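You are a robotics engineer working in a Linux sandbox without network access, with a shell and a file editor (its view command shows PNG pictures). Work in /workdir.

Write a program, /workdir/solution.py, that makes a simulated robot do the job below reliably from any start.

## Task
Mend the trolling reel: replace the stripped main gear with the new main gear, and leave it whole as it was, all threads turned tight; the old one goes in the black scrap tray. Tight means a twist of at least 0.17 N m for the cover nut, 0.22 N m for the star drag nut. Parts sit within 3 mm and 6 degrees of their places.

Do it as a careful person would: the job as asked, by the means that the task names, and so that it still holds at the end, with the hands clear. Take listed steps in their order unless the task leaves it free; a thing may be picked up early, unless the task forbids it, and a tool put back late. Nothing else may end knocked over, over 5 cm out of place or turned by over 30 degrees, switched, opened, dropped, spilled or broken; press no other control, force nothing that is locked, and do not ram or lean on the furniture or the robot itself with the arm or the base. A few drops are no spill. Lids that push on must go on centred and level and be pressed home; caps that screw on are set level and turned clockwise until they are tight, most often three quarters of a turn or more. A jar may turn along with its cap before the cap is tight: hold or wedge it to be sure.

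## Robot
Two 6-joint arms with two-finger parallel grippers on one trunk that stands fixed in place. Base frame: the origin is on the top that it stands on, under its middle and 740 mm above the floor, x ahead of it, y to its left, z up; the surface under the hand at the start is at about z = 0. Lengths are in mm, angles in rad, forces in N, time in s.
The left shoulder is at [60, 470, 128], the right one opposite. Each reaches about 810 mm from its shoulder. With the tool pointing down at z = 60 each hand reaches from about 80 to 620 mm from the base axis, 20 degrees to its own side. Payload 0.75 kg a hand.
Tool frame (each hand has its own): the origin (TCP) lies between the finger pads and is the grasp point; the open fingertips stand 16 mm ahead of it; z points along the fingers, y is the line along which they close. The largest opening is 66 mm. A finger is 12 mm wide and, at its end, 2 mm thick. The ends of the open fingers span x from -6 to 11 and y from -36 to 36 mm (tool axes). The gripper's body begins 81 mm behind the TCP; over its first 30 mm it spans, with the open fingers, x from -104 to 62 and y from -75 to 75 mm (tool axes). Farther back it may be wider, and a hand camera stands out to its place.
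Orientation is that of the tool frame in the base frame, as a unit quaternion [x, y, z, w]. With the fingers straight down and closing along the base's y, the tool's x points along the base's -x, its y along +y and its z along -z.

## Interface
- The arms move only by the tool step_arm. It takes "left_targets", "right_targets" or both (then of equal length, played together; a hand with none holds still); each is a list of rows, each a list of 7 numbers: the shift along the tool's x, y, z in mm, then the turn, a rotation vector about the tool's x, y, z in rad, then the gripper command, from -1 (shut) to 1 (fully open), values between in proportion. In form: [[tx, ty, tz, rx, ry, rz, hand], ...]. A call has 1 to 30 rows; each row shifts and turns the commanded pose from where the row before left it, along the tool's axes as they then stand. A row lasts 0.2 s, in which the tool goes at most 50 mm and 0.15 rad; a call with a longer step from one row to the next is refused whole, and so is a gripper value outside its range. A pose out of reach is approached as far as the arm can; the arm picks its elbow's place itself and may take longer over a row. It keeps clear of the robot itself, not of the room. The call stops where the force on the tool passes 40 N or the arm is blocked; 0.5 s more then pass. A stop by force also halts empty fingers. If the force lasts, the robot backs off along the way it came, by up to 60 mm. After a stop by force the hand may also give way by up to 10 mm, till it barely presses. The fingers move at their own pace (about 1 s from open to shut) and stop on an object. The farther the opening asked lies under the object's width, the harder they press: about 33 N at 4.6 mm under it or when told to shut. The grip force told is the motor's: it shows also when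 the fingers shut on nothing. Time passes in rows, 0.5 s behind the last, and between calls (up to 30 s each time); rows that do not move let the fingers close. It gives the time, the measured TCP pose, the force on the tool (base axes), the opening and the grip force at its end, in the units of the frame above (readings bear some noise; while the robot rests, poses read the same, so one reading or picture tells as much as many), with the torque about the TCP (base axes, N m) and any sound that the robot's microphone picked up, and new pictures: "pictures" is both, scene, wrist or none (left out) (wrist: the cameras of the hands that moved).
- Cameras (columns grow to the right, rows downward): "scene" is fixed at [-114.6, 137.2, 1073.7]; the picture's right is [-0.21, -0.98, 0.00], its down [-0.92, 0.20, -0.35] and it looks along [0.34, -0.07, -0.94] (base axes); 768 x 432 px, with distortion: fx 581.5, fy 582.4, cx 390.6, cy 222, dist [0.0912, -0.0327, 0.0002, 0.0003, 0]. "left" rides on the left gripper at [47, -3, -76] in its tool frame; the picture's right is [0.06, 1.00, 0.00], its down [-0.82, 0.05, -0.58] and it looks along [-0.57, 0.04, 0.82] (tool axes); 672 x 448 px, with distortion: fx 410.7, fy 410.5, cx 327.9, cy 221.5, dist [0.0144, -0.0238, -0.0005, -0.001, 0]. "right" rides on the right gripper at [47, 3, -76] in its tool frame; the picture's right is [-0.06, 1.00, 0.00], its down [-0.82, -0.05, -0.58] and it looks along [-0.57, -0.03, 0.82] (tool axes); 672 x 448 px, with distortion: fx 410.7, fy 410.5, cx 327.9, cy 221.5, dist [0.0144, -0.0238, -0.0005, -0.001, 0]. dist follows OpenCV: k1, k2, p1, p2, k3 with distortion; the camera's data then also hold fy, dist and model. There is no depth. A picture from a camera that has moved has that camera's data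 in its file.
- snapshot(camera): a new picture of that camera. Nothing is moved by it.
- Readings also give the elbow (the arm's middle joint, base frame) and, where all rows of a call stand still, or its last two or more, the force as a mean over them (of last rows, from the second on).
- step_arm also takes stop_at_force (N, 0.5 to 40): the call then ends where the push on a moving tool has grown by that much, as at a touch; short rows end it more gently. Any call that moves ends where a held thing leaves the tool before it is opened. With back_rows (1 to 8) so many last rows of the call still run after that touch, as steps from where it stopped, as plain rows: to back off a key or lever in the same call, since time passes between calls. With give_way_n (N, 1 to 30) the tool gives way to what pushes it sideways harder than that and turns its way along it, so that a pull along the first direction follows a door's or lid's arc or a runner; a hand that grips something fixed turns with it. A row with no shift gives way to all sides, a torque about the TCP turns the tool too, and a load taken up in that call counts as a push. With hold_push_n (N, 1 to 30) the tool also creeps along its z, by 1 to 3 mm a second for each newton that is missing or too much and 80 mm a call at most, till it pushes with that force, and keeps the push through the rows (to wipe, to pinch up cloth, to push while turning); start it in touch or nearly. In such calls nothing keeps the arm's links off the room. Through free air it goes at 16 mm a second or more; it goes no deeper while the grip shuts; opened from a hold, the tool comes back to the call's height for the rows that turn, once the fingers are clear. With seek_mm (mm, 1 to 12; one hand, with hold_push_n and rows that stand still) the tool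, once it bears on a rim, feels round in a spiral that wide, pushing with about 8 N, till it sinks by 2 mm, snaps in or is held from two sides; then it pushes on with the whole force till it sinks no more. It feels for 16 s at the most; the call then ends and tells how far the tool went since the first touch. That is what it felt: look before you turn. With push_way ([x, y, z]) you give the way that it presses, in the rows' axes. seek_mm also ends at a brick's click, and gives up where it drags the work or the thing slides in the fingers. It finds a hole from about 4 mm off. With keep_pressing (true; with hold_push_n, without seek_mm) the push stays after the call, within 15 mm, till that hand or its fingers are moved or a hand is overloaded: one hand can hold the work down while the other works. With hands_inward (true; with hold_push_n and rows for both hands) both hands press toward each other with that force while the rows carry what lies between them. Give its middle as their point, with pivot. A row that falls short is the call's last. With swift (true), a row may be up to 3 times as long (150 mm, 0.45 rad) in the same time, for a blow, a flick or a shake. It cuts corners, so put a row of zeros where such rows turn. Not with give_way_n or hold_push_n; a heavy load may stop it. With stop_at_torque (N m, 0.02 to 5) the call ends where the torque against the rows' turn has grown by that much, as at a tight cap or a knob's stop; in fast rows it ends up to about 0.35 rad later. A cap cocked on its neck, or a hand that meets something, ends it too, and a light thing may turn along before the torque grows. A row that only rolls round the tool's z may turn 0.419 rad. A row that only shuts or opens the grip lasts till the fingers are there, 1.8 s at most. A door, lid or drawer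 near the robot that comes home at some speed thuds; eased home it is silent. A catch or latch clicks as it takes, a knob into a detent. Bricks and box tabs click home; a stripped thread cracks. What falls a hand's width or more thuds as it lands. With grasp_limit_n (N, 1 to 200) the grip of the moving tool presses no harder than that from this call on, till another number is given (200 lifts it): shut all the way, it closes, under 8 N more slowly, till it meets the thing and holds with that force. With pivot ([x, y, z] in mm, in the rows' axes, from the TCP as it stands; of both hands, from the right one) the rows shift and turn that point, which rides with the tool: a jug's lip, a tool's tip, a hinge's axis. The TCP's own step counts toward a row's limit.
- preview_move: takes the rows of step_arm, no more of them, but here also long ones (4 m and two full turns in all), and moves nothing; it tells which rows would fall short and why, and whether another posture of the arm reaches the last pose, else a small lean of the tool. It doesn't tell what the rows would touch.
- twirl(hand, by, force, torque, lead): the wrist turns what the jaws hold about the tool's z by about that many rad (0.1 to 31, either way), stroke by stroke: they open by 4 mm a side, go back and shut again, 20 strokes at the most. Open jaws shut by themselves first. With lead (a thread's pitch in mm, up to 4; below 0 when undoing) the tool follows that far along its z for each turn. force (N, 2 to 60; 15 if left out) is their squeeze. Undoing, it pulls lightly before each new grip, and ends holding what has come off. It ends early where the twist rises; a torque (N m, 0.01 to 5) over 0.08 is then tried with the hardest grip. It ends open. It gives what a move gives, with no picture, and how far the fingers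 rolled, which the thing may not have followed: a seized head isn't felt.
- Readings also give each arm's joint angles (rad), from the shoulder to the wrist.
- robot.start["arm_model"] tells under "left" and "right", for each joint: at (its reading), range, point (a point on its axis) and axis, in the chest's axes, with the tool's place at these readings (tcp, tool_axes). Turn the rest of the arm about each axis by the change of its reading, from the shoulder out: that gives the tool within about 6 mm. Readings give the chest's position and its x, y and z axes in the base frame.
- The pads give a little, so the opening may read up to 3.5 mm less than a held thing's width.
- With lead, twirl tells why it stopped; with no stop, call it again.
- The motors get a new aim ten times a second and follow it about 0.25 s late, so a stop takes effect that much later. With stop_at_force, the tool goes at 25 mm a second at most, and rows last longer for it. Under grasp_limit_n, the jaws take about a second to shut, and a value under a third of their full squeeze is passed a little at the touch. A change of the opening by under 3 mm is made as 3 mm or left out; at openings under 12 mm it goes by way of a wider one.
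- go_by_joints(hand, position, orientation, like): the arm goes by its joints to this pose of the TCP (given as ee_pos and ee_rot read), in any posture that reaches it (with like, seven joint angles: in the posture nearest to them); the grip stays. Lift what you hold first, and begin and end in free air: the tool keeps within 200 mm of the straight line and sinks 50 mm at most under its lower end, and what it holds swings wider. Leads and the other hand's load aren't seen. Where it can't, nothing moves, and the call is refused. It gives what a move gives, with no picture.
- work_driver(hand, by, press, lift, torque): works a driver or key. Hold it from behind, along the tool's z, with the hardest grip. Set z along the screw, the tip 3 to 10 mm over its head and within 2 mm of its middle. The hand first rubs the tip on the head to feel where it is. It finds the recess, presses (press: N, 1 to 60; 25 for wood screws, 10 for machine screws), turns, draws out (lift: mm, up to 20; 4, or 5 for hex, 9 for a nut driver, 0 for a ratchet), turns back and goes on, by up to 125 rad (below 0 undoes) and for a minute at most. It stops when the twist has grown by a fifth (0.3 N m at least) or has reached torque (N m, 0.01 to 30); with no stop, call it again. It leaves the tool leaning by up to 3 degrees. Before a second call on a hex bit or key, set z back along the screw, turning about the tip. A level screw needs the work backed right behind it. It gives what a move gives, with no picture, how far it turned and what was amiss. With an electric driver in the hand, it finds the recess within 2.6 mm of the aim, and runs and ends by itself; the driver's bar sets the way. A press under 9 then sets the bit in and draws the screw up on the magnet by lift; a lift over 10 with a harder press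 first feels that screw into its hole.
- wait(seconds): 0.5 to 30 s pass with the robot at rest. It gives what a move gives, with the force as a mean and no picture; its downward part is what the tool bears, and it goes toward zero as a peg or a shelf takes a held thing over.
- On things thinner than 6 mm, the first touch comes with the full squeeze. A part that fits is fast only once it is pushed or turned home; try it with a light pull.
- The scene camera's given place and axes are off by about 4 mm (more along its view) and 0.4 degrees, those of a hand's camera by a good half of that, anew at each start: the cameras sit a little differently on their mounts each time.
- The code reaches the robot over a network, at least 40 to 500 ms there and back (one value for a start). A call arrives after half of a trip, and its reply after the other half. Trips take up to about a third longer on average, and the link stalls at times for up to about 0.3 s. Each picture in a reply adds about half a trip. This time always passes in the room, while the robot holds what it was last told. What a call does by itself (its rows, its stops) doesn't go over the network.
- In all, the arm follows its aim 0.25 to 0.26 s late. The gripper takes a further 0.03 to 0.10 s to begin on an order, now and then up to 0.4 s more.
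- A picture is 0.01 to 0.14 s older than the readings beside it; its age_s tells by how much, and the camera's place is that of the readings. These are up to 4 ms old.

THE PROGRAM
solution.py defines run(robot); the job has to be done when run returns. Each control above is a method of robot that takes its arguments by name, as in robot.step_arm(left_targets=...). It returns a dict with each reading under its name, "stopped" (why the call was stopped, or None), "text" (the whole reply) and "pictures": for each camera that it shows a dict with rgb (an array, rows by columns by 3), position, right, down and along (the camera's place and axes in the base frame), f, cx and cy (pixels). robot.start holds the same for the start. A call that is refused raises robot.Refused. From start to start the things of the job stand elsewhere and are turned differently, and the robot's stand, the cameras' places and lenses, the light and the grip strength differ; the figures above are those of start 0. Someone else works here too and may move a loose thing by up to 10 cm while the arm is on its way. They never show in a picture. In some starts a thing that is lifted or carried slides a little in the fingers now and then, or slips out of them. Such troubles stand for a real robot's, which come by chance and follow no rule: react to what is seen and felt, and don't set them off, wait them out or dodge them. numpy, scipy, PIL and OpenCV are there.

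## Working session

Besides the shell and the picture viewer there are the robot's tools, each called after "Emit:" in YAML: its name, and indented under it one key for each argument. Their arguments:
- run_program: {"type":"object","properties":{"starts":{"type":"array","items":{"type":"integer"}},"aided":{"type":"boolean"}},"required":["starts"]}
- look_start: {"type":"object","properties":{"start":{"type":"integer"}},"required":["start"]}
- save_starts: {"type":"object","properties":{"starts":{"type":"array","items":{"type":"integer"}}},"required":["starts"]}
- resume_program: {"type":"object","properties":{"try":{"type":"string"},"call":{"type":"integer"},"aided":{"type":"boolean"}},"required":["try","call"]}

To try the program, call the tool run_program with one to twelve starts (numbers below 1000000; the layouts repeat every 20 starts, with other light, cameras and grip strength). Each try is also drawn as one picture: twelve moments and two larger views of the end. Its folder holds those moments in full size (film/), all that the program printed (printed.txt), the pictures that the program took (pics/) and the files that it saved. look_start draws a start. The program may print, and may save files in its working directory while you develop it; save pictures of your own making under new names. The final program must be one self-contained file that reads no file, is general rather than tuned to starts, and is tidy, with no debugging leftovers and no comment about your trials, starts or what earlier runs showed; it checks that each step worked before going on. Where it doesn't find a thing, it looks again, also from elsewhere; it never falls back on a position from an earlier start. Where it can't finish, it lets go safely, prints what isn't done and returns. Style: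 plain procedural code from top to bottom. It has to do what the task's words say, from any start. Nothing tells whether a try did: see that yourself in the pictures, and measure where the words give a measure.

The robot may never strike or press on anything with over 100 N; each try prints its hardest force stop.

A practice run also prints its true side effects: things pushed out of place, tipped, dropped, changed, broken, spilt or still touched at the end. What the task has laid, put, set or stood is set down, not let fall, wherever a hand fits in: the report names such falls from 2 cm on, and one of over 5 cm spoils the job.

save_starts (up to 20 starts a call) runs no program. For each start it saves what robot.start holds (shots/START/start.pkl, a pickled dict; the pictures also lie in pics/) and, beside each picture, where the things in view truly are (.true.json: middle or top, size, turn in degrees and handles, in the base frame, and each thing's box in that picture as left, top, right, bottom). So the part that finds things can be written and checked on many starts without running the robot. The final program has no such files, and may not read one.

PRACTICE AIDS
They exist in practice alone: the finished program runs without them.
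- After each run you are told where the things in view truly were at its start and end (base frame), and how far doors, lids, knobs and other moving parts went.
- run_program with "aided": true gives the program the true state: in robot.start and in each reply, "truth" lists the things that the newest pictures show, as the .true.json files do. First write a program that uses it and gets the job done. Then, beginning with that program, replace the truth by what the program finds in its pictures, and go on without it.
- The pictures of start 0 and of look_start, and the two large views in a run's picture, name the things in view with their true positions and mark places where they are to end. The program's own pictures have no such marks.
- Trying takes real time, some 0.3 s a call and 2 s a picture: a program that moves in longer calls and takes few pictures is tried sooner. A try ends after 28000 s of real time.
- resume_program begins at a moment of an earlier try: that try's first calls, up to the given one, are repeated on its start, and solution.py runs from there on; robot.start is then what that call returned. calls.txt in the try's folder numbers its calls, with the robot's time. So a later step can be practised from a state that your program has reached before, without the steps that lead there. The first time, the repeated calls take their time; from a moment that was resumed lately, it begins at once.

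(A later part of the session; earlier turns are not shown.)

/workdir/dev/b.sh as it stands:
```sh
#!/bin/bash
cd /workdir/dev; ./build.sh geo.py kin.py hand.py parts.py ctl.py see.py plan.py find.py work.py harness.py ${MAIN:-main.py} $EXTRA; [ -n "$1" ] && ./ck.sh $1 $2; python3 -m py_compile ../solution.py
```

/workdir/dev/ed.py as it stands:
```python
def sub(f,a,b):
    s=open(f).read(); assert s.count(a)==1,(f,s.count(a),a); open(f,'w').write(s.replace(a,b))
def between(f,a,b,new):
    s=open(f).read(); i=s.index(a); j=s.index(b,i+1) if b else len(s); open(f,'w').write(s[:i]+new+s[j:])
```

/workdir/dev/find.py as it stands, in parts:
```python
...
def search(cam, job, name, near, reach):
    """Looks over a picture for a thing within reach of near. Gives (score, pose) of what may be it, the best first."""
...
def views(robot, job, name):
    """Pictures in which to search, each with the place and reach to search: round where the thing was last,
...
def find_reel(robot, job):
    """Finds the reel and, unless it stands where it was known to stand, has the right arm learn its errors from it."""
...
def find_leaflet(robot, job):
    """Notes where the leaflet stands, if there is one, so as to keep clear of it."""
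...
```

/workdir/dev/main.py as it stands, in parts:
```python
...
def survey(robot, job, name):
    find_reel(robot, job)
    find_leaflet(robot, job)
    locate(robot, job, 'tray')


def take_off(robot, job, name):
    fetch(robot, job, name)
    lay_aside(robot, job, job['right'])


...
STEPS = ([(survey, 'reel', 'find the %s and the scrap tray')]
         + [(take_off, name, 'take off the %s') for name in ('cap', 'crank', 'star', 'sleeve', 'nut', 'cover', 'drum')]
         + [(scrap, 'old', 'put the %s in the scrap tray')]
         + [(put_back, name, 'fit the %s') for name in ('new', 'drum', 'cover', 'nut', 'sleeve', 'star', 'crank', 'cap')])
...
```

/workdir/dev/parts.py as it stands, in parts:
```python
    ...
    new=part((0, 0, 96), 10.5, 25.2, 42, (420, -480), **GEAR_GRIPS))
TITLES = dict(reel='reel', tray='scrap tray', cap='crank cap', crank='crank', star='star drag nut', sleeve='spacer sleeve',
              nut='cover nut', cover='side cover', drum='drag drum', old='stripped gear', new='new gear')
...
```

```bash
cd /workdir/dev; cat plan.py find.py
```

```text
from see import *


# ---------------------------------------------------------------- choosing grips, places and ways

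LEANS = np.radians(np.arange(-35, 50))  # how far the hand can lean over the table; above 0 with its camera on the low side


def grasp(name, turn=0.0):
    """The tool's pose in the frame of a part that it holds from straight above."""
    return down((0, 0, PARTS[name]['tips']), np.pi + PARTS[name]['across'] + turn) @ frame((-PAD, 0, -TIP))


def overhang(arm):
    """How far the fingers, or what they hold, reach below the TCP."""
    T = wanted(arm)
    return max(TIP, T[2, 3] - bounds(SHAPES[arm['held']], T @ arm['hold'])[0][2]) if arm['held'] else TIP


def over_reel(job, arm):
    """The height at which the TCP passes over the reel."""
    return (218.0 if 'crank' in job['on'] else 205.0) + overhang(arm)


def by_reel(arm, points, lean=0.0):
    room = (200 if arm['held'] == 'cover' else 165) + 150 * np.sin(lean)
    return np.linalg.norm(points[..., :2] - arm['reel'][:2, 3], axis=-1) < room


def above(job, arm, T):
    """T, raised to where the hand is free to move and turn."""
    z = over_reel(job, arm) if by_reel(arm, T[:3, 3], lean_of(T)) else 65 + overhang(arm)
    return raised(T, max(0, z + 20 * (lean_of(T) > 0.2) - T[2, 3]))


def travel(robot, job, arm, T):
    """Goes to T, as low as the things on the way allow, and upright between the two ends."""
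    if lean_of(wanted(arm)) > 0.2:
        rise_to(robot, arm, above(job, arm, wanted(arm))[2, 3])
        move(robot, arm, down(wanted(arm)[:3, 3], heading_of(wanted(arm))))
    start, end = wanted(arm), above(job, arm, T)
    path = np.linspace(start[:3, 3], end[:3, 3], 41)
    near = by_reel(arm, path)
    if np.linalg.norm((end - start)[:2, 3]) > 25 or lean_of(T) > 0.2:
        rise_to(robot, arm, over_reel(job, arm) if near.any() else 65 + overhang(arm))
        if near.any() and not near[-1]:
            move(robot, arm, down((*path[near][-1, :2], wanted(arm)[2, 3]), heading_of(T)))
        if lean_of(T) > 0.2:
            move(robot, arm, down(end[:3, 3], heading_of(T)))
        if end[2, 3] > T[2, 3] + 4:
            move(robot, arm, end)
    move(robot, arm, T)


def go_home(robot, arm):
    home = down((300, arm['shoulder'][1], 300), 0)
    if np.abs(gap(wanted(arm), home)).max() > 1:
        rise_to(robot, arm, 245)
        move(robot, arm, home)


def has_room(job, arm, T, width, margin, without=None):
    """Whether the hand, open that far and with what it holds, can come to T from above and from behind."""
    def hits(P):
        load = [(SHAPES[arm['held']], raised(P, 2) @ arm['hold'])] if arm['held'] else []
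        return collide(finger_items(P, width) + [(HOUSING, P)] + load, obstacles, margin)

    obstacles, back = things(job, arm, without) + job['fixed'] + job['barred'], backed(T, 55)
    if hits(T) or posture(arm, T) is None or posture(arm, back) is None:
        return False
    top = within_reach(arm, above(job, arm, back), 45 if lean_of(T) > 0.2 else 120)
    if top is None:
        return False
    way = line(T, back, 20) + line(back, top, 30) + (line(T, above(job, arm, T), 30) if arm['held'] else [])
    return not any(hits(P) for P in way)


def slanted_grips(part, P, spots, turn, sway):
    """Grips at the spots of a part at P that the hand can lean to, with its fingers at most sway out of level.
    turn: of the hand, from closing across the part. Those come first from which the part is most easily stood up."""
    for pitch in sorted(np.radians(np.arange(-180, 180, 4)), key=lambda a: max(-a / LEANS[-1], -a / LEANS[0])):
        leaned = twist([0, 0, 0, turn, 0, 0]) @ twist([0, 0, 0, 0, pitch, 0]) @ frame((-PAD, 0, 4.5 - TIP))
        for (x, z, width), spin in product(spots, part['spins'] if turn == 0 else (0,)):
            G = down((x, 0, z), spin) @ leaned
            slant, cant, dip = P[2] @ G[:, :3]
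            if dip < -0.55 and sway[0] <= abs(cant) < sway[1] and np.sin(LEANS[0]) <= -slant <= np.sin(LEANS[-1]):
                yield P, G, width, False


def grips(arm, name, P):
    """Ways to grip a part that lies at P, the best first: its pose, the tool's pose in its frame, the width,
    and whether that is the straight grip."""
    part = PARTS[name]
    if P[2, 2] > 0.999:
        best = bearing(arm, P[:3, 3]) - heading_of(P @ grasp(name))
        turns = np.arange(0, TURN - 0.01, part['period']) if part['period'] else best + np.arange(24) * TURN / 24
        for turn in sorted(turns, key=lambda a: abs(wrap(a - best))):
            yield P @ frame(yaw=turn), grasp(name), part['width'], True
    yield from slanted_grips(part, P, part['pinches'], 0, (0, 0.22))
    yield from slanted_grips(part, P, part['pinches'], 0, (0.22, 0.65))
    for turn in (np.pi / 2, -np.pi / 2):
        yield from slanted_grips(part, P, part['faces'], turn, (0, 0.4))


def choose_grip(job, arm, name):
    """The first of the grips for which there is room, if need be with little to spare, or None."""
    part, lying = PARTS[name], job['lying'][name]
    floor = bounds(SHAPES[name], lying)[0][2]
    for spare, margin in ((part['opening'] - part['width'], 2), (9 + 8 * (name == 'star'), 0), (5 + 8 * (name == 'star'), -1)):
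        for P, G, width, straight in grips(arm, name, lying):
            opening = min(OPEN, width + spare)
            hand = finger_items(P @ G, opening) + [(HOUSING, P @ G)]
            closing = [item for w in np.arange(width, opening, 8) for item in finger_items(P @ G, w)]
            if min(bounds(solids, T)[0][2] for solids, T in hand) > floor + 0.5 and not collide(hand, [(SHAPES[name], P)], 0.5) \
                    and not collide(closing, things(job, arm, name), -1) and has_room(job, arm, P @ G, opening, margin, name):
                return dict(P=P, G=G, width=width, opening=opening, straight=straight)
    return None


def best_rest(name, hold):
    """The least tilt (upright, on its side, upside down) in which a part so held can be set down, and the hand's lean for it."""
    leaned = [DOWN @ twist([0, 0, 0, 0, -lean, 0]) for lean in LEANS]
    tilts = np.arccos(np.clip([(T @ hold)[2, 2] for T in leaned], -1, 1))
    for rest in (0, np.pi / 2, np.pi):
        k = np.argmin(np.abs(tilts - rest) + 0.1 * np.abs(LEANS))
        if abs(tilts[k] - rest) < 0.24:
            break
    if name == 'crank' and rest == np.pi:  # no grip lays it on its side, but set down on the edges of its knobs it rolls over
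        return np.pi / 2, leaned[k] @ twist([0, 0, 0, 0.85, 0, 0])
    return rest, leaned[k]


def placing(arm, T, spot):
    """The tool, turned like T, where the part that it holds rests with its middle over spot."""
    low, high = bounds(SHAPES[arm['held']], T @ arm['hold'])
    return frame(spot - (*(low + high)[:2] / 2, low[2])) @ T


def settled(name, P):
    """The pose into which a part that is let go at P drops."""
    tilt, way = np.arccos(np.clip(P[2, 2], -1, 1)), np.arctan2(P[1, 2], P[0, 2])
    rest = min(np.radians(list(LOOKS[name][1])), key=lambda a: abs(a - tilt))
    Q = frame(yaw=way) @ twist([0, 0, 0, 0, rest - tilt, 0]) @ frame(yaw=-way) @ P
    (low, high), (new_low, new_high) = bounds(SHAPES[name], P), bounds(SHAPES[name], Q)
    return frame((*(low + high - new_low - new_high)[:2] / 2, low[2] - new_low[2])) @ Q


def choose_place(job, arm, spot, reach, margin):
    """The tool's pose and the free place, within reach of spot, at which to set the held part down. That is upright if the
    grip allows it, and else so that the right hand can take it again and turn it further."""
    def goes_on(P):
        grip = choose_grip(dict(job, lying={**job['lying'], name: P}), dict(right, held=None), name)
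        return grip and (grip['straight'] or best_rest(name, inv(grip['G']))[0] < rest)

    name, right = arm['held'], job['right']
    rest, leaned = best_rest(name, arm['hold'])
    P = leaned @ arm['hold']
    for p in spot + sorted(grid(reach, 30 if rest else 15), key=np.linalg.norm):
        if abs(p[1]) > 660 or not 190 < np.linalg.norm((p - right['shoulder'])[:2]) < 570:
            continue
        if rest == np.pi / 2:
            yaws = bearing(right, p) - np.arctan2(P[1, 2], P[0, 2]) + np.array([1.6, -1.6, 1.2, -1.2])
        else:
            yaws = bearing(arm, p) - heading_of(P @ grasp(name)) * (name == 'cover') + np.array(sorted(np.arange(-10, 11) * 0.2, key=abs))
        for yaw in yaws:
            T = placing(arm, frame(yaw=yaw) @ leaned, p)
            if has_room(job, arm, T, arm['opening'], margin):
                if goes_on(settled(name, T @ arm['hold'])):
                    return T, p
                if rest != np.pi / 2:
                    break
    raise Trouble('there is no room to set the %s down' % TITLES[name])
from plan import *


# ---------------------------------------------------------------- searching for things

LOOKOUT = 285.0
HINT, LIKELY, SURE = 0.12, 0.24, 0.35  # scores of a search
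SWEEP = ((300, -520), (230, -280), (230, -40), (230, 230), (300, 500))


def resting(solids, tilt, yaw):
    """The pose in which a thing rests on z = 0 with its middle over the origin."""
    T = frame(yaw=yaw) @ twist([0, 0, 0, tilt, 0, 0])
    low, high = bounds(solids, T)
    return frame((-(low[0] + high[0]) / 2, -(low[1] + high[1]) / 2, -low[2])) @ T


def places(known, name, near, reach, step):
    """Points round near on which a thing may rest: on the table, and for a part also on the known things and along its shaft."""
    p = grid(reach, step) + (*near[:2], 0)
    p = p[(p[:, 0] > -120) & (p[:, 0] < 620) & (np.abs(p[:, 1]) < 720)]
    if name not in PARTS:
        return p
    sky = np.array([*near[:2], 1e5])
    p[:, 2] = sky[2] * (1 - np.minimum(depth_along([(solids, frame(-sky) @ T) for solids, T in known], p - sky), 1))
    seat = PARTS[name]['seat']
    middle = np.mean(bounds(SHAPES[name], seat), 0)
    shaft = apply(known[0][1], [(*middle[:2], z) for z in np.arange(seat[2, 3], shaft_top(name) + step, step)])
    return np.vstack([p, shaft[np.linalg.norm(shaft[:, :2] - near[:2], axis=1) < reach]])


def search(cam, job, name, near, reach):
    """Looks over a picture for a thing within reach of near. Gives (score, pose) of what may be it, the best first."""
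    (tint, rests), view, pixel = LOOKS[name], inv(cam['T']), np.linalg.norm(cam['T'][:3, 3] - near) / cam['f']
    solids = reel_shape(job) if name == 'reel' else (FAR_SHAPES if pixel > 0.7 else NEAR_SHAPES)[name]
    known = [] if name == 'reel' else things(job, job['right'])
    others = cam['hand'] + [(shape, view @ T) for shape, T in known + job['fixed']]
    size = np.ptp(bounds(solids, frame()), axis=0)
    spread = int(np.clip(size.max() / pixel / 30, 3, 8))
    step = spread * pixel
    spots = places(known, name, near, reach, step)
    p = apply(view, spots + (0, 0, size.min() / 2))
    uv = project(cam, p)
    shown = (p[:, 2] > 50) & (uv > 0).all(1) & (uv < cam['rgb'].shape[1::-1]).all(1)
    spots = spots[shown][depth_along(others if name in PARTS else [], p[shown]) > 1 - size.min() / p[shown, 2]]
    cells = np.unique(spots // (24 * step), axis=0, return_inverse=True)[1].ravel()
    rough = []
    for tilt, period in rests.items():
        for yaw in np.arange(0, np.radians(period) + 1e-3, min(4 * step / size.max(), 0.4)) - np.radians(period) / 2:
            R = resting(solids, np.radians(tilt), yaw)
            for at in (spots[cells == cell] for cell in set(cells)):
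                scores = scan(cam, solids, view @ frame(at.mean(0)) @ R, (at - at.mean(0)) @ view[:3, :3].T, spread, tint=tint)
                rough.append((scores.max(), frame(at[scores.argmax()]) @ R))
    found, tried = [], []
    for _, P in sorted(rough, key=first, reverse=True):
        if len(tried) < 12 and all(np.linalg.norm(gap(P, Q) * (1, 1, 1, 40, 40, 40)) > 12 for Q in tried):
            tried.append(P)
            P, fit = fit_lying(cam, solids, P, others, 0.06 if name in PARTS else 0.005, WIDE if spread > 4 else NEAR)
            if name == 'reel' or not collide([(solids, P)], known[1:] + job['fixed'], -6):
                likely = 0.7 if P[2, 2] < -0.9 else 1  # an underside has fewer edges to fit
                found.append((likely * fit * scan(cam, solids, view @ P, np.zeros((1, 3)), 2, others, tint)[0], P))
    found.sort(key=first, reverse=True)
    dbg('search', name, *['%.2f %s %d;' % (s, P[:3, 3].round(), np.degrees(np.arccos(min(1, P[2, 2])))) for s, P in found[:3]], 'cpu', round(time.process_time()))  #D
    keep(cam, job, job['right'], 'search ' + name, [(name, view @ P) for _, P in found[:1]], near=near, reach=reach)  #D
    return found


def arm_for(job, p):
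    return job['left' if p[1] > 110 else 'right']


def other_arm(job, arm):
    return job['left' if arm is job['right'] else 'right']


def take_turn(robot, job, arm):
    """Makes way for an arm and, if it hasn't yet, lets it learn its errors from the reel."""
    go_home(robot, other_arm(job, arm))
    if job['right']['calibrated'] and not arm['calibrated']:
        arm['reel'] = job['right']['reel']
        calibrate(robot, job, arm)


def calibrate(robot, job, arm):
    """Looks at the reel from several sides, to learn where it stands and how the arm's readings err."""
    views = (((15, -35, 262), -0.9), ((20, 0, 255), 0), ((15, 20, 255), 0.7), ((0, -30, 245), -1.5))
    good = 0
    rise_to(robot, arm, 245)
    for n, (p, turn) in enumerate(views):
        side = frame() if arm['side'] == 'right' else frame((-40, 0, 0), np.pi)
        move(robot, arm, arm['reel'] @ side @ down(p, np.pi + turn))
        if n == 0:
            feel_slack(robot, arm)
        good += see_reel(robot, job, arm, moved=1.5 if good else 12)
    dbg('errors', np.degrees(arm['errors'][:6]), arm['errors'][6:9], arm['reel'][:3, 3])  #D
    if good < 3:
        raise Trouble('the reel is not where it was seen')
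    arm['calibrated'] = True


def view_of(robot, job, p, turn, lowest=LOOKOUT):
    """A picture of the place p, looking that far off the arm's own way, from as low down to lowest as there is room."""
    arm = arm_for(job, p)
    take_turn(robot, job, arm)
    arm['grip'] = OPEN
    for z in (*np.arange(p[2] + lowest, 245, 40), LOOKOUT):
        T = within_reach(arm, frame((*p[:2], z), bearing(arm, p) + turn) @ down((47 - 0.36 * (z + 76 - p[2]), 0, 0), 0))
        if T is None:
            continue
        if z < LOOKOUT and has_room(job, arm, T, OPEN, 25):
            travel(robot, job, arm, T)
            break
        if z == LOOKOUT and not collide([(HOUSING, T)], job['fixed'] + job['barred'], 10):
            rise_to(robot, arm, 245)
            move(robot, arm, T)
    return look(robot, arm)


def views(robot, job, name):
    """Pictures in which to search, each with the place and reach to search: round where the thing was last,
    then from the scene camera, then all over the table."""
    turns = (0, 1.5, -1.5, 2.7)
    if name in job['last']:
        for turn in turns:
            yield view_of(robot, job, job['last'][name] * (1, 1, 0.5), turn), job['last'][name] * (1, 1, 0), 260
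    go_home(robot, job['left'])
    go_home(robot, job['right'])
    cam = dict(robot.snapshot(camera='scene')['pictures']['scene'], hand=[])
    yield dict(cam, T=camera_pose(cam)), np.array([250.0, 0, 0]), 700 if name in PARTS else 480
    for turn in turns[:3]:
        for x, y in sorted(SWEEP, key=lambda p: abs(p[1] - (230 if name == 'new' else -100))):
            yield view_of(robot, job, np.array([x, y, 0.0]), turn), np.array([x, y, 0.0]), 260


def find_reel(robot, job):
    """Finds the reel and, unless it stands where it was known to stand, has the right arm learn its errors from it."""
    right = job['right']
    for cam, near, reach in views(robot, job, 'reel'):
        for score, P in search(cam, job, 'reel', near, reach)[:1]:
            if score > 0.2 and right['calibrated'] and np.linalg.norm(gap(P, right['reel']) * (1, 1, 0, 0, 0, 100)) < 16:
                return None
            if score > 0.2:
                right['reel'] = frame((*P[:2, 3], 0), yaw_of(P))
                right['calibrated'] = job['left']['calibrated'] = False
                take_turn(robot, job, right)
                try:
                    return calibrate(robot, job, right)
                except Trouble:
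                    pass
    raise Trouble('the reel is nowhere to be seen')


def find_leaflet(robot, job):
    """Notes where the leaflet stands, if there is one, so as to keep clear of it."""
    for cam, near, reach in views(robot, job, 'leaflet'):
        for score, P in search(cam, job, 'leaflet', near, reach)[:1]:
            if score > 0.18:
                dbg('LEAFLET', apply(P, (96.5, 0, 0)), np.degrees(yaw_of(P)), tr(NAMES['leaflet']))  #D
                return job['fixed'].append((LEAFLET_STAND, levelled(P)))
    return None


def look_closely(robot, job, name, p):
    """Searches for a thing at p from close by, and from several sides unless it is plain at once."""
    found, size = [], np.ptp(bounds(SHAPES[name], frame()), axis=0).max()
    for turn in (0.8, -0.8, 0):
        if not any(score > SURE for score, _ in found):
            found += search(view_of(robot, job, p, turn, max(100, 1.4 * size)), job, name, p, 50)
    return found


def locate(robot, job, name):
    """Finds a thing, makes sure of it from close by, and notes it as lying or as being on its shaft."""
    hints, found = [], []
    checked = [np.full(3, np.inf)]
    for cam, near, reach in views(robot, job, name):
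        hints += [(score, np.mean(bounds(SHAPES[name], P), 0)) for score, P in search(cam, job, name, near, reach) if score > HINT]
        for _ in range(2):
            hints = [(score, p) for score, p in hints if np.linalg.norm(p - checked, axis=1).min() > 30]
            if hints:
                checked.append(max(hints, key=first)[1])
                found += look_closely(robot, job, name, checked[-1])
            if any(score > SURE for score, _ in found):
                return note_place(job, name, max(found, key=first)[1])
    if any(score > LIKELY for score, _ in found):
        return note_place(job, name, max(found, key=first)[1])
    raise Trouble('the %s is nowhere to be seen' % TITLES[name])


def note_place(job, name, P):
    job['last'].pop(name, None)
    on = inv(job['right']['reel']) @ P
    off = (on - PARTS[name]['seat'])[:3, 3] if name in PARTS else None
    dbg('LOCATED', name, P[:3, 3], P[:3, 2], 'truth', tr(NAMES[name]))  #D
    if name in PARTS and np.hypot(*off[:2]) < 5 and off[2] > -5 and on[2, 2] > 0.93:
        period = PARTS[name]['period']
        job['on'][name] = frame((*PARTS[name]['seat'][:2, 3], on[2, 3]), wrap(yaw_of(on), period) if period else 0)
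    else:
        job['lying'][name] = levelled(P) if P[2, 2] > 0.98 else P
```

```bash
cd /workdir/dev; cat work.py main.py
```

```text
from find import *


# ---------------------------------------------------------------- picking up and setting down

def shut_on(robot, arm, name, P, G, width):
    """Closes the grip G on the part that is at P, where it is that wide. Gives its pose in the tool's frame."""
    set_grip(robot, arm, 0)
    state('grip ' + name, arm)  #D
    if not -4 < arm['width'] - width < (11 if name == 'star' else 4):
        raise Trouble('the fingers have missed the ' + TITLES[name])
    hold = inv(true_pose(arm)) @ P
    hold[1, 3] -= apply(hold @ G, (PAD, 0, TIP - 4.5))[1]  # the fingers have centred it
    arm['span'] = min(width, arm['width'])
    anchor(robot, arm)
    return hold


def open_up(robot, arm):
    anchor(robot, arm)
    arm['held'] = None
    set_grip(robot, arm, max(arm['grip'], arm['opening']))


def pick_up(robot, job, arm, name):
    """Picks up a part that lies about. Tells whether it is held from straight above."""
    arm['grip'] = OPEN
    for _ in range(3):
        grip = choose_grip(job, arm, name)
        if grip is None:
            raise Trouble('the hand has no room to take the ' + TITLES[name])
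        job['lying'][name], G = grip['P'], grip['G']
        dbg('GRIP', arm['side'], name, grip['straight'], 'lean', np.degrees(np.arcsin(-(grip['P'] @ G)[2, 0])).round(), grip['opening'])  #D
        arm['grip'] = arm['opening'] = grip['opening']
        travel(robot, job, arm, backed(grip['P'] @ G, 55))
        if see_lying(robot, job, arm, name, 30) < 9:
            break
    move(robot, arm, backed(job['lying'][name] @ G, 22), 1.5, 15)
    if see_lying(robot, job, arm, name, 6) > 30:
        raise Trouble('the %s lies otherwise than it seemed' % TITLES[name])
    move(robot, arm, job['lying'][name] @ G, 0.9, 6)
    arm['hold'], arm['held'] = shut_on(robot, arm, name, job['lying'][name], G, grip['width']), name
    del job['lying'][name]
    rise(robot, arm, 4, 2)
    move(robot, arm, backed(wanted(arm), 20 if grip['straight'] else 50), pace=6)
    return grip['straight']


def set_down(robot, job, arm, T, spot):
    """Lowers the held part onto spot with the hand turned like T, feeling for the table, and lets go of it there."""
    name = arm['held']
    travel(robot, job, arm, raised(T, 40))
    see_held(robot, arm)
    move(robot, arm, raised(placing(arm, T, spot), 36), 3)
    height = 36
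    while height > -14 and not step_down(robot, arm, 7 if height > 13 else 2.5):
        height = bounds(SHAPES[name], true_pose(arm) @ arm['hold'])[0][2] - spot[2]
    dbg('set', name, round(height, 1))  #D
    if not -14 < height < 13:
        job['barred'].append(([lathe([(15, 0), (15, 30)], seen=False)], frame(spot)))
        raise Trouble('the %s does not come to rest on the table' % TITLES[name])
    job['lying'][name] = settled(name, true_pose(arm) @ arm['hold'])
    open_up(robot, arm)
    move(robot, arm, backed(wanted(arm), 45), pace=10)
    see_lying(robot, job, arm, name, 15)


def lay_aside(robot, job, arm):
    """Sets the held part down on a free place. The left hand takes it to where the right one reaches."""
    spot = PARTS[arm['held']]['spot'] if arm is job['right'] else np.array([apply(arm['reel'], (-30, 0, 0))[0] + 130, 0, 0])
    set_down(robot, job, arm, *choose_place(job, arm, spot, 240, 7))


# ---------------------------------------------------------------- taking parts off the reel

STAR_PLAY = 41.0


def reach_for(robot, job, arm, name, turn=0.0):
    """Brings the open fingers round a part that is on the reel."""
    def goal():
        seated(job, name)
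        return arm['reel'] @ job['on'][name] @ grasp(name, turn)

    arm['grip'] = OPEN
    travel(robot, job, arm, raised(goal(), max(22, 226 - goal()[2, 3])))
    check_reel(robot, job, arm, name)
    arm['grip'] = arm['opening'] = PARTS[name]['opening']
    move(robot, arm, raised(goal(), 16), 1.5, 20)
    see_reel(robot, job, arm, name)
    move(robot, arm, goal(), 1.0, 5)
    state('at ' + name, arm)  #D


def draw_off(robot, job, arm, name, hold):
    """Lifts a gripped part off its shaft."""
    arm['held'], arm['hold'] = name, hold
    del job['on'][name]
    rise(robot, arm, 14, 3)
    state('drawn', arm)  #D
    rise_to(robot, arm, over_reel(job, arm), 8)
    see_held(robot, arm)


def pull_off(robot, job, arm, name):
    reach_for(robot, job, arm, name)
    draw_off(robot, job, arm, name, shut_on(robot, arm, name, arm['reel'] @ job['on'][name], grasp(name), PARTS[name]['width']))


def stroke_of(job, arm, name, way):
    """The hand's turn against a nut at which a stroke begins, and the stroke's length. way: 1 to do up, -1 to undo."""
    if name == 'nut':
        return way * 0.9 - yaw_of(job['on'].get(name, frame())), 1.8
    notch = PARTS[name]['period']
    wrist = way * wrap(bearing(arm, arm['reel'][:3, 3]) - heading_of(arm['reel'] @ job['on'].get(name, frame()) @ grasp(name)))
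    back = np.floor((2.7 + wrist) / notch) * notch
    return way * back, 2.7 - wrist + back


def regrip(robot, job, arm, name, by, way, sight):
    """Lets go of a nut that has turned clockwise by that much and goes back for the next stroke. Gives that stroke's length."""
    seat = PARTS[name]['seat']
    P = job['on'][name] @ frame((0, 0, -PITCH * by / TURN), -by if name == 'star' else 0)
    P[2, 3] = np.clip(P[2, 3], seat[2, 3], seat[2, 3] + THREAD)
    job['on'][name] = P
    turn, stroke = stroke_of(job, arm, name, way)
    set_grip(robot, arm, PARTS[name]['opening'])
    roll(robot, arm, wrap(bearing(arm, (arm['reel'] @ P)[:3, 3]) - heading_of(arm['reel'] @ P @ grasp(name, turn))) - arm['goal'][5])
    if sight:
        check_reel(robot, job, arm, name)
    move(robot, arm, arm['reel'] @ job['on'][name] @ grasp(name, turn), 1.3)
    return stroke


def engage(robot, job, arm, name, firm):
    """Closes on a nut for a stroke. The star is driven with some play unless it must be held firmly."""
    P = arm['reel'] @ job['on'][name]
    if firm or name != 'star':
        return shut_on(robot, arm, name, P, grasp(name), PARTS[name]['width'])
    set_grip(robot, arm, STAR_PLAY)
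    return inv(wanted(arm)) @ P


def unscrew(robot, job, arm, name):
    """Turns a nut off its thread, pulling lightly over the last turn, and lifts it off once it comes free."""
    turn, stroke = stroke_of(job, arm, name, -1)
    reach_for(robot, job, arm, name, turn)
    left = (PARTS[name]['seat'][2, 3] + THREAD - job['on'][name][2, 3]) / PITCH * TURN
    for n in range(45):
        pull = left < 1
        hold = engage(robot, job, arm, name, pull)
        z, wrist = arm['read'][2, 3], arm['q'][5]
        if pull:
            screw(robot, arm, hold, -1.6, 3, stop_at_torque=0.9, hold_push_n=2, push_way=[0, 0, -1])
            anchor(robot, arm)
        else:
            screw(robot, arm, hold, -stroke, stop_at_torque=0.9)
        by = arm['q'][5] - wrist
        left += by
        state('roll %.2f' % (left / TURN), arm)  #D
        if pull and arm['read'][2, 3] > z + 4 - PITCH * by / TURN:
            return draw_off(robot, job, arm, name, hold)
        if left < -3 * TURN:
            break
        stroke = regrip(robot, job, arm, name, by, -1, name == 'star' or n % 3 == 2)
    raise Trouble('the %s does not come off' % TITLES[name])


def fetch(robot, job, name):
    """Gets a part into the right hand, held from straight above, wherever and however it is."""
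    right = job['right']
    for _ in range(6):
        if name not in job['on'] and name not in job['lying']:
            locate(robot, job, name)
        if name in job['on']:
            take_turn(robot, job, right)
            return (unscrew if PARTS[name]['tight'] else pull_off)(robot, job, right, name)
        arm = arm_for(job, job['lying'][name][:3, 3])
        if choose_grip(job, arm, name) is None:
            arm = other_arm(job, arm)
        take_turn(robot, job, arm)
        if pick_up(robot, job, arm, name) and arm is right:
            return None
        lay_aside(robot, job, arm)
    raise Trouble('the %s can not be stood up' % TITLES[name])


# ---------------------------------------------------------------- putting parts on the reel

def seek(robot, arm):
    """Lets the held part feel round on what it has caught on."""
    anchor(robot, arm)
    play(robot, arm, [arm['aim']] * 3, hold_push_n=4, seek_mm=3)
    state('SEEK', arm)  #D
    anchor(robot, arm)


def slide_on(robot, job, arm, turn, stop):
    """Threads the held part on its shaft and lowers it until it rests, at about the height stop."""
    def goal(z):
        return arm['reel'] @ frame((*PARTS[name]['seat'][:2, 3], z), turn) @ inv(arm['hold'])

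    def height():
        return (inv(arm['reel']) @ true_pose(arm) @ arm['hold'])[2, 3]

    name = arm['held']
    tip = shaft_top(name) - (38 if name == 'cover' else 0)
    travel(robot, job, arm, raised(goal(0), over_reel(job, arm) + 8 - goal(0)[2, 3]))
    for _ in range(3):
        move(robot, arm, goal(tip + 14), 1.5, 10)
        see_held(robot, arm)
        if name not in ('new', 'cover') and not see_reel(robot, job, arm, moved=1.0):  # these two hide the reel
            raise Trouble('the reel is not where it was')
        move(robot, arm, goal(tip + 3), 0.6, 3)
        state('over tip', arm)  #D
        for _ in range(4):
            while not step_down(robot, arm, 2 if height() > tip - 3 else 7 if height() > stop + 12 else 2.5):
                if height() < stop - 9:
                    raise Trouble('the %s has passed its shaft' % TITLES[name])
            if height() > stop + 2.5:
                see_held(robot, arm)
            dbg('rests', name, round(height() - stop, 1))  #D
            if height() < stop + 2.5:
                return
            seek(robot, arm)
        if height() < tip - 4:
            return
        rise(robot, arm, 10, 4)
    raise Trouble('the %s does not go on' % TITLES[name])


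def leave(robot, job, arm, name):
    """Opens the fingers, draws back and checks that the part sits in its place."""
    open_up(robot, arm)
    rise(robot, arm, 20, 6)
    rise_to(robot, arm, 226, 15)
    set_grip(robot, arm, OPEN)
    check_reel(robot, job, arm, name)
    if not seated(job, name):
        raise Trouble('the %s is not down in its place' % TITLES[name])
    if name == 'crank' and abs(wrap(yaw_of(job['on'][name]), np.pi)) > 0.06:
        raise Trouble('the crank sits askew')


def press_home(robot, arm):
    for _ in range(12):
        if arm['snapped'] or not follow(robot, arm, [raised(wanted(arm), -2)]):
            break
        state('press', arm)  #D


def put_on(robot, job, arm, name):
    seat, arm['snapped'] = PARTS[name]['seat'], False
    slide_on(robot, job, arm, 0, seat[2, 3] + (name == 'cap'))
    if name == 'cap':
        press_home(robot, arm)
    job['on'][name] = seat
    leave(robot, job, arm, name)
    if name == 'cap' and not arm['snapped']:
        raise Trouble('the crank cap has not snapped home')


def tighten(robot, arm, hold, aim, running):
    """Turns on in small steps until the twist beyond the running one reaches aim, or the pads slip. Gives the twist reached."""
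    twists = []
    for _ in range(12):
        screw(robot, arm, hold, 0.05)
        state('tight', arm)  #D
        twists.append(arm['torque'][2] - running)
        if sum(t > aim for t in twists) == 2:
            break
    return sorted(twists)[-2]


def screw_on(robot, job, arm, name):
    """Sets a nut on its thread, runs it down until the twist rises, and tightens it."""
    seat, (needed, aim) = PARTS[name]['seat'], PARTS[name]['tight']
    turn, stroke = stroke_of(job, arm, name, 1)
    slide_on(robot, job, arm, turn, seat[2, 3] + THREAD)
    job['on'][name], hold, arm['held'] = raised(seat, THREAD) @ frame(yaw=turn if name == 'star' else 0), arm['hold'], None
    anchor(robot, arm)
    turned, running, reached, snug = 0.0, [], [], False
    for n in range(45):
        starting, wrist = job['on'][name][2, 3] > seat[2, 3] + THREAD - 1, arm['q'][5]
        if snug:
            reached.append(tighten(robot, arm, hold, aim, np.median(running or [0.05])))
            snug = reached[-1] > 0.1
        elif screw(robot, arm, hold, stroke, stop_at_torque=0.15, **(dict(hold_push_n=2) if starting else {})):
            running.append(arm['torque'][2])
        else:
            snug = True
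        if starting:
            anchor(robot, arm)
        by = arm['q'][5] - wrist
        turned += by
        state('roll %.2f %s' % (turned / TURN, np.round(reached, 2)), arm)  #D
        if snug and reached and (reached[-1] > 0.85 * aim or sum(t > 0.1 for t in reached) == 3) or turned > 12 * TURN:
            break
        stroke = regrip(robot, job, arm, name, by, 1, snug or name == 'star' or n % 3 == 2)
        hold = engage(robot, job, arm, name, snug or job['on'][name][2, 3] > seat[2, 3] + THREAD - 1)
    job['on'][name] = job['on'][name] @ frame(yaw=-by if name == 'star' else 0)
    leave(robot, job, arm, name)
    dbg('TIGHT', name, np.round(reached, 2), round(turned / TURN, 2))  #D
    if max(reached, default=0) < needed or turned < 4 * TURN:
        raise Trouble('the %s is not tight' % TITLES[name])
from work import *


# ---------------------------------------------------------------- the job

def survey(robot, job, name):
    find_reel(robot, job)
    find_leaflet(robot, job)
    locate(robot, job, 'tray')


def take_off(robot, job, name):
    fetch(robot, job, name)
    lay_aside(robot, job, job['right'])


def scrap(robot, job, name):
    """Lays a part in the scrap tray, after a last look at the tray from above it."""
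    def aim():
        spot = job['lying']['tray'][:3, 3] + (0, 0, 4)
        return choose_place(dict(job, barred=job['barred'][:1]), arm, spot, 20, 1)

    arm = job['right']
    if 'tray' not in job['lying']:
        locate(robot, job, 'tray')
    fetch(robot, job, name)
    travel(robot, job, arm, raised(aim()[0], 60))
    see_lying(robot, job, arm, 'tray', 20)
    set_down(robot, job, arm, *aim())
    see_lying(robot, job, arm, 'tray', 10)
    low, high = bounds(SHAPES[name], inv(job['lying']['tray']) @ job['lying'][name])
    if max(*-low[:2], *high[:2]) > 68 or high[2] > 32:
        raise Trouble('the %s does not lie in the scrap tray' % TITLES[name])


def put_back(robot, job, name):
    fetch(robot, job, name)
    (screw_on if PARTS[name]['tight'] else put_on)(robot, job, job['right'], name)


def free_hands(robot, job):
    """After a mishap: lays aside what a hand still holds, opens the fingers and lifts the hands."""
    for arm in (job['left'], job['right']):
        anchor(robot, arm)
        if arm['held']:
            lay_aside(robot, job, arm)
        open_up(robot, arm)
        if arm['read'][2, 3] < 200:
            try_move(robot, arm, backed(wanted(arm), 40), 8)
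        rise_to(robot, arm, 245, 15)
        set_grip(robot, arm, OPEN)


def find_reel_again(robot, job):
    """Makes sure that the reel still stands where it stood."""
    right = job['right']
    if right['calibrated']:
        take_turn(robot, job, right)
        move(robot, right, right['reel'] @ down((20, 0, 255), np.pi))
        if see_reel(robot, job, right):
            return
    job['last']['reel'] = right['reel'][:3, 3]
    find_reel(robot, job)


def attempt(robot, job, step, name):
    """Does one step, starting it afresh after a mishap. Tells whether it got done."""
    for tries in range(5):
        try:
            if tries:
                free_hands(robot, job)
            if tries and step is not survey:
                find_reel_again(robot, job)
            step(robot, job, name)
            return True
        except (Trouble, robot.Refused) as trouble:
            print('Mishap: %s.' % trouble)
            dbg('TROUBLE', trouble, true_pose(job['right'])[:3, 3])  #D
            for arm in (job['left'], job['right']):
                if arm['slipped']:
                    job['last'][arm['slipped']], arm['slipped'] = true_pose(arm)[:3, 3], None
    return False


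def withdraw(robot, job):
    try:
        free_hands(robot, job)
        go_home(robot, job['left'])
        go_home(robot, job['right'])
    except (Trouble, robot.Refused) as trouble:
        print('The hands could not be drawn back: %s.' % trouble)


STEPS = ([(survey, 'reel', 'find the %s and the scrap tray')]
         + [(take_off, name, 'take off the %s') for name in ('cap', 'crank', 'star', 'sleeve', 'nut', 'cover', 'drum')]
         + [(scrap, 'old', 'put the %s in the scrap tray')]
         + [(put_back, name, 'fit the %s') for name in ('new', 'drum', 'cover', 'nut', 'sleeve', 'star', 'crank', 'cap')])


def run(robot):
    robot = Counting(robot)  #D
    left, right = new_arm(robot, 'left'), new_arm(robot, 'right')
    # on: the parts on the reel, in its frame. lying: things on the table. last: where a lost thing was last.
    # fixed: the robot's body and the leaflet. barred: other space to keep out of.
    job = dict(left=left, right=right, on={name: PARTS[name]['seat'] for name in PARTS if name != 'new'}, lying={}, last={},
               fixed=[(MAST, frame()), (ARM_BASE, frame(left['shoulder'])), (ARM_BASE, frame(right['shoulder']))],
               barred=[(BEHIND_MAST, frame())])
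    job = DEV['job'] = resumed(robot) or job  #D
    for k, (step, name, _) in enumerate(STEPS):
        if skip(job, k): continue  #D
        if not attempt(robot, job, step, name):
            print('Not done: %s.' % '; '.join(words % TITLES[thing] for _, thing, words in STEPS[k:]))
            break
        job['done'] = k + 1; checkpoint(job, step.__name__ + ' ' + name)  #D
    else:
        print('The reel is mended.')
    withdraw(robot, job)
```

```bash
cd /workdir/dev; cat harness.py sab.py sab2.py; cat lg.sh ev.sh; cat c4.py
```

```text
import pickle, glob, os, time
np.set_printoptions(precision=2, suppress=True, linewidth=200)
DEV = dict(calls=0, shots=0, reply=None, job=None, truths={})
NAMES = dict(cap='crank cap', crank='reel crank', star='star drag nut', sleeve='spacer sleeve', nut='cover nut', cover='side cover', drum='drag drum', old='stripped main gear', new='new main gear', tray='black scrap tray', leaflet='gear change leaflet')
def skip(job, k): return k < job.get('done', 0)
def dbg(*a):
    with open('log.txt', 'a') as f: print(f"[{DEV['calls']}]", *a, file=f)
def keep(cam, job, arm, tag='', show=(), **more):
    c = {k: v for k, v in cam.items() if k not in ('edge', 'hand', 'rgb') and isinstance(k, str)}
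    c['hand_n'] = len(cam['hand']); c['side'] = next((s for s in ('left', 'right') if s in job and len(cam['hand']) and np.allclose(cam['hand'][0][1], finger_items(inv(job[s]['mount']), job[s]['width'])[0][1])), None)
    if c['side']: arm = dict(job[c['side']], reel=arm['reel'])
    c['png'] = cv2.imencode('.png', cam['rgb'])[1]; c['show'] = list(show)
    pickle.dump(dict(cam=c, reel=arm.get('reel'), on=dict(job.get('on', {}), reel=np.eye(4)), lying=dict(job.get('lying', {})), width=arm['width'], mount=arm['mount'], side=arm['side'], tag=tag, held=arm['held'], hold=arm.get('hold'),
                     truth=DEV['reply'].get('truth'), truths=DEV['truths'], leaflet=job['fixed'][3][1] if len(job['fixed']) > 3 else None, **more), open(f"cam_{DEV['calls']:03d}.pkl", 'wb'))
def truth(name):
    return DEV['truths'].get(name)
def tr(name):
    t = truth(name); return t and (t['centre'], t['yaw'], t['tilt'])
class Counting:
    def __init__(s, robot): s._r = robot; s.start = robot.start; s.Refused = robot.Refused; s._see(robot.start)
    def _see(s, r):
        DEV['reply'] = r
        for t in r.get('truth') or ():
            if 'centre' in t: DEV['truths'][t['name']] = t
    def __getattr__(s, n):
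        def f(**k):
            r = sabotage(s, k) if n == 'step_arm' and SABOTAGE else None
            if r is None: r = getattr(s._r, n)(**k); DEV['calls'] += 1
            s._see(r)
            for l in r['text'].split('\n'):
                if 'heard' in l: dbg('HEARD', l[:200])
            return r
        return f
def checkpoint(job, name):
    pickle.dump((job, DEV['calls'], DEV.get('truths')), open(f"ck_{DEV['calls']:04d}.pkl", 'wb')); dbg('== checkpoint', name, 'call', DEV['calls'], 'cpu', round(time.process_time()))
def resumed(robot):
    if robot.start['clock'] > 0:
        import base64, zlib
        job, DEV['calls'], DEV['truths'] = pickle.loads(zlib.decompress(base64.b64decode(SAVED))); DEV['job'] = job; return job
def state(tag, arm):
    T = true_pose(arm); job = DEV['job']
    if arm['reel'] is not None and np.linalg.norm(T[:2, 3] - arm['reel'][:2, 3]) < 80: T = inv(arm['reel']) @ T
    extra = [l[:300] for l in arm['text'].split('\n') if not l.startswith(('left_', 'right_', 'chest', 'clock', 'truth', 'right joints', 'left joints'))]
    dbg(tag, 'pad', apply(T, (PAD, 0, TIP)).round(1), 'z', (T[:2, 2] * 57.3).round(1), 'lag', (gap(arm['read'], arm['aim']) * (1, 1, 1, 57, 57, 57)).round(1), 'w', arm['width'], 'F', arm['force'], arm['torque'], 'roll', round(arm['q'][5], 2), *extra)
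def shot(robot, job, arm, tag=''):
    cam = look(robot, arm); keep(cam, job, arm, tag); return cam
SABOTAGE = 0
def sabotage(s, k):
    job = DEV['job']
    if not job: return None
    rng = DEV.setdefault('rng', np.random.default_rng(int(abs(s.start['right_ee_pos'][0] * 10 + s.start['left_ee_pos'][2] * 1000 + SALT))))
    side = 'left' if 'left_targets' in k else 'right'
    name, rows = job[side]['held'], k[side + '_targets']
    key = (name, job.get('done', 0))
    if name is None: return None
    plan = DEV.setdefault('plan', {})
    if key not in plan: plan[key] = int(rng.integers(*ROWS)) if rng.random() < SABOTAGE and name in VICTIMS else -1
    if plan[key] < 0 or len(k) > 1: return None
    if plan[key] > len(rows): plan[key] -= len(rows); return None
    n, plan[key] = max(plan[key], 1), -1
    wide = min(1.0, 2 * (job[side]['width'] + 16) / OPEN - 1)
    extra = (rows[n:n + 2] + [[0.0] * 7] * 2)[:2]
    rows = rows[:n][-24:] if n <= 24 else None
    if rows is None: return None
    r = s._r.step_arm(**{side + '_targets': rows + [list(e[:6]) + [wide] for e in extra] + [[0.0] * 6 + [wide]] * 2}); DEV['calls'] += 1
    dbg('SABOTAGE', name, r[side + '_ee_pos'])
    return dict(r, stopped='the held thing left the tool')
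SALT, ROWS, VICTIMS = 0, (6, 40), list(PARTS)
SABOTAGE, VICTIMS = 0.5, ['crank', 'star', 'nut', 'cover', 'drum', 'old', 'new']
SABOTAGE, VICTIMS, ROWS = 1.0, ['cap', 'crank', 'star', 'sleeve', 'nut', 'cover'], (6, 18)
STEPS = STEPS[:7]
_attempt = attempt
def attempt(robot, job, step, name):
    ok = _attempt(robot, job, step, name)
    if not ok:
        print('FAILED', name); dbg('FAILED', name, tr(NAMES[name])); job['last'].pop(name, None); job['lying'].pop(name, None)
        try: free_hands(robot, job)
        except Trouble: return False
    return name not in job['on']
_locate = locate
def locate(robot, job, name):
    if DEV.setdefault('gone', {}).get(name): raise Trouble('gone')
    try: return _locate(robot, job, name)
    except Trouble as t:
        if 'nowhere' in str(t): DEV['gone'][name] = 1
        raise
#!/bin/bash
cd /workdir; d=runs/$1; [ -n "$1" -a -d "$d" ] || d=$(ls -d runs/$1* | tail -1)
sed -e "s/stops so far.*//" -e 's/(the readings are from after the stop); //' -e 's/the commanded pose is now the measured one/REBASED/' -e 's/  */ /g' -e 's/\[ /[/g' -e 's/ \]/]/g' $d/log.txt
#!/bin/bash
# ev.sh RUN FROM TO : the events of a run
./lg.sh $1 | awk -F'[][]' -v a=${2:-0} -v b=${3:-99999} '$2>=a && $2<=b' | grep -E "search|LOCATED|TROUBLE|GRIP|SABOT|part |set |fitted|rests" | sed -e 's/; cpu.*//' | cut -c1-${W:-150}
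from vw import *
import ctl; ctl.dbg=lambda *a:None
from plan import *
import time
class R: pass
def mkjob(n):
    r=R(); r.start=pickle.load(open(f'/workdir/shots/{n}/start.pkl','rb'))
    d=json.load(open(f'/workdir/shots/{n}/pics/000_scene.true.json')); d=[v for v in d.values() if isinstance(v,list)][0]
    g={t['name']:t for t in d if 'centre' in t}; F=lambda t,z=0:frame((*t['centre'][:2],z),np.radians(t['yaw']))
    job=dict(on={n:p['seat'] for n,p in PARTS.items() if n!='new'},lying=dict(tray=F(g['black scrap tray'])),last={},right=new_arm(r,'right'),left=new_arm(r,'left'))
    for s in('left','right'): job[s]['reel']=F(g['trolling reel'])@frame((30,0,0))
    job['barred']=[(BEHIND_MAST,frame())]; job['fixed']=[(MAST,frame()),(ARM_BASE,frame(job['left']['shoulder'])),(ARM_BASE,frame(job['right']['shoulder'])),(LEAFLET_STAND,F(g.get('gear change leaflet',dict(centre=(520,-80),yaw=-90)))@frame(yaw=np.pi/2)@frame((-96.5,0,0)))]; job['new']=F(g['new main gear'],4)
    return job
def at(arm,T): arm['q']=arm['goal']=posture(arm,within_reach(arm,T))
def take(job,arm,name,g):
    at(arm,g['P']@g['G']); arm['held'],arm['hold'],arm['opening']=name,inv(g['G']),g['opening']; job['lying'].pop(name,0)
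def put(job,arm,spot,reach,margin):
    T,p=choose_place(job,arm,spot,reach,margin); name=arm['held']; job['lying'][name]=settled(name,T@arm['hold']); arm['held']=None; return T,p
if __name__=='__main__':
  for n in range(20):
    job=mkjob(n); r,l=job['right'],job['left']; out=[]; t0=time.time()
    for name in 'cap crank star sleeve nut cover drum old'.split():
        take(job,r,name,dict(P=r['reel']@job['on'].pop(name),G=grasp(name),opening=PARTS[name]['opening']))
        s=PARTS[name]['spot'] if name!='old' else job['lying']['tray'][:3,3]+(0,0,4)
        T,p=put(job,r,s,*((150,7) if name!='old' else (20,1)))
        tn=wrap(heading_of(T)-bearing(r,p))
        if np.abs(p-s).max()>0 or abs(tn)>.01: out.append((name,(p-s)[:2].tolist(),round(float(tn),1)))
    job['lying']['new']=job['new']
    g=choose_grip(job,l,'new'); out.append((g['straight'],round(float(wrap(heading_of(g['P']@g['G'])-bearing(l,g['P'][:3,3]))),1))); take(job,l,'new',g)
    c=apply(l['reel'],(-30,0,0)); s=np.array([c[0]+130,0,0]); T,p=put(job,l,s,250,7); out.append(('hand',(p-c)[:2].round().tolist(),round(float(heading_of(T)),1)))
    for name in 'new drum cover nut sleeve star crank cap'.split():
        g=choose_grip(job,r,name); tn=wrap(heading_of(g['P']@g['G'])-bearing(r,g['P'][:3,3]))
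        if not g['straight'] or abs(tn)>.05: out.append((name,g['straight'],round(float(tn),1)))
        del job['lying'][name]; job['on'][name]=PARTS[name]['seat']
    print(n,*out,'%.0fs'%(time.time()-t0),flush=True)
```

```bash
cd /workdir/dev; export OMP_NUM_THREADS=1; timeout 550 python3 c4.py; cat ed.py
```

```text
0 (True, 0.0) ('hand', [145.0, 14.0], -2.6) ('new', True, 0.8) ('cover', True, 0.1) 1s
1 (True, 0.0) ('hand', [130.0, 94.0], -1.0) ('cover', True, 0.1) 1s
2 (True, 0.0) ('hand', [130.0, 43.0], -1.5) ('new', True, 0.3) ('cover', True, 0.1) 1s
3 (True, 0.0) ('hand', [130.0, -41.0], -1.7) ('cover', True, 0.1) 1s
4 (True, 0.0) ('hand', [130.0, -25.0], -0.7) ('new', True, 0.3) ('cover', True, 0.1) 1s
5 (True, 0.0) ('hand', [130.0, 65.0], -1.5) ('new', True, 0.3) ('cover', True, 0.1) 1s
6 (True, 0.0) ('hand', [130.0, -22.0], -1.7) ('new', True, 0.3) ('cover', True, 0.1) 1s
7 (True, 0.0) ('hand', [130.0, -7.0], -1.3) ('new', True, 0.5) ('cover', True, 0.1) 1s
8 (True, 0.0) ('hand', [130.0, 63.0], -1.5) ('new', True, -0.3) ('cover', True, 0.1) 1s
9 (True, 0.0) ('hand', [130.0, -36.0], -1.5) ('new', True, 0.3) ('cover', True, 0.1) 1s
10 (True, 0.0) ('hand', [130.0, 54.0], -1.1) ('cover', True, 0.1) 1s
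11 (True, 0.0) ('hand', [130.0, -29.0], -1.7) ('new', True, 0.3) ('cover', True, 0.1) 1s
12 (True, 0.0) ('hand', [130.0, 61.0], -1.1) ('cover', True, 0.1) 1s
13 (True, 0.0) ('hand', [130.0, -6.0], -1.5) ('new', True, 0.3) ('cover', True, 0.1) 1s
14 (True, 0.0) ('hand', [130.0, 53.0], -1.2) ('cover', True, 0.1) 1s
15 (True, 0.0) ('hand', [130.0, -12.0], -0.8) ('new', True, 0.3) ('cover', True, 0.1) 1s
16 (True, 0.0) ('hand', [130.0, 9.0], -1.2) ('new', True, -0.3) ('cover', True, 0.1) 1s
17 (True, 0.0) ('hand', [130.0, -27.0], -1.6) ('new', True, -0.3) ('cover', True, 0.1) 1s
18 (True, 0.0) ('hand', [130.0, 68.0], -1.1) ('cover', True, 0.1) 1s
19 (True, 0.0) ('hand', [130.0, 13.0], -1.3) ('new', True, 0.3) ('cover', True, 0.1) 1s
def sub(f,a,b):
    s=open(f).read(); assert s.count(a)==1,(f,s.count(a),a); open(f,'w').write(s.replace(a,b))
def between(f,a,b,new):
    s=open(f).read(); i=s.index(a); j=s.index(b,i+1) if b else len(s); open(f,'w').write(s[:i]+new+s[j:])
```

```bash
cd /workdir/dev; python3 - <<'E'
from ed import *
between('main.py','def survey(','def take_off(','')
sub('main.py',"if tries and step is not survey:","if tries and step is not find_reel:")
sub('main.py',"STEPS = ([(survey, 'reel', 'find the %s and the scrap tray')]","STEPS = ([(find_reel, 'reel', 'find the %s'), (find_leaflet, 'leaflet', 'find the %s'), (locate, 'tray', 'find the %s')]")
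sub('main.py',"    find_reel(robot, job)\n","    find_reel(robot, job, 'reel')\n")
sub('find.py',"def find_reel(robot, job):","def find_reel(robot, job, name):")
sub('find.py',"""views(robot, job, 'reel'):
        for score, P in search(cam, job, 'reel', near, reach)[:1]:""","""views(robot, job, name):
        for score, P in search(cam, job, name, near, reach)[:1]:""")
sub('find.py',"def find_leaflet(robot, job):","def find_leaflet(robot, job, name):")
sub('find.py',"""views(robot, job, 'leaflet'):
        for score, P in search(cam, job, 'leaflet', near, reach)[:1]:""","""views(robot, job, name):
        for score, P in search(cam, job, name, near, reach)[:1]:""")
sub('parts.py',"TITLES = dict(reel='reel', tray='scrap tray',","TITLES = dict(reel='reel', leaflet='leaflet', tray='scrap tray',")
sub('sab2.py',"STEPS = STEPS[:7]","STEPS = STEPS[:6]")
sub('sab2.py',"['cap', 'crank', 'star', 'sleeve', 'nut', 'cover']","['crank', 'star']")
E
EXTRA=sab2.py ./b.sh; cat sab2.py; ls ../runs | tail -5
```

```text
SABOTAGE, VICTIMS, ROWS = 1.0, ['crank', 'star'], (6, 18)
STEPS = STEPS[:6]
_attempt = attempt
def attempt(robot, job, step, name):
    ok = _attempt(robot, job, step, name)
    if not ok:
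        print('FAILED', name); dbg('FAILED', name, tr(NAMES[name])); job['last'].pop(name, None); job['lying'].pop(name, None)
        try: free_hands(robot, job)
        except Trouble: return False
    return name not in job['on']
_locate = locate
def locate(robot, job, name):
    if DEV.setdefault('gone', {}).get(name): raise Trouble('gone')
    try: return _locate(robot, job, name)
    except Trouble as t:
        if 'nowhere' in str(t): DEV['gone'][name] = 1
        raise
034_start116
034_start117
034_start118
034_start119
034_start120
```

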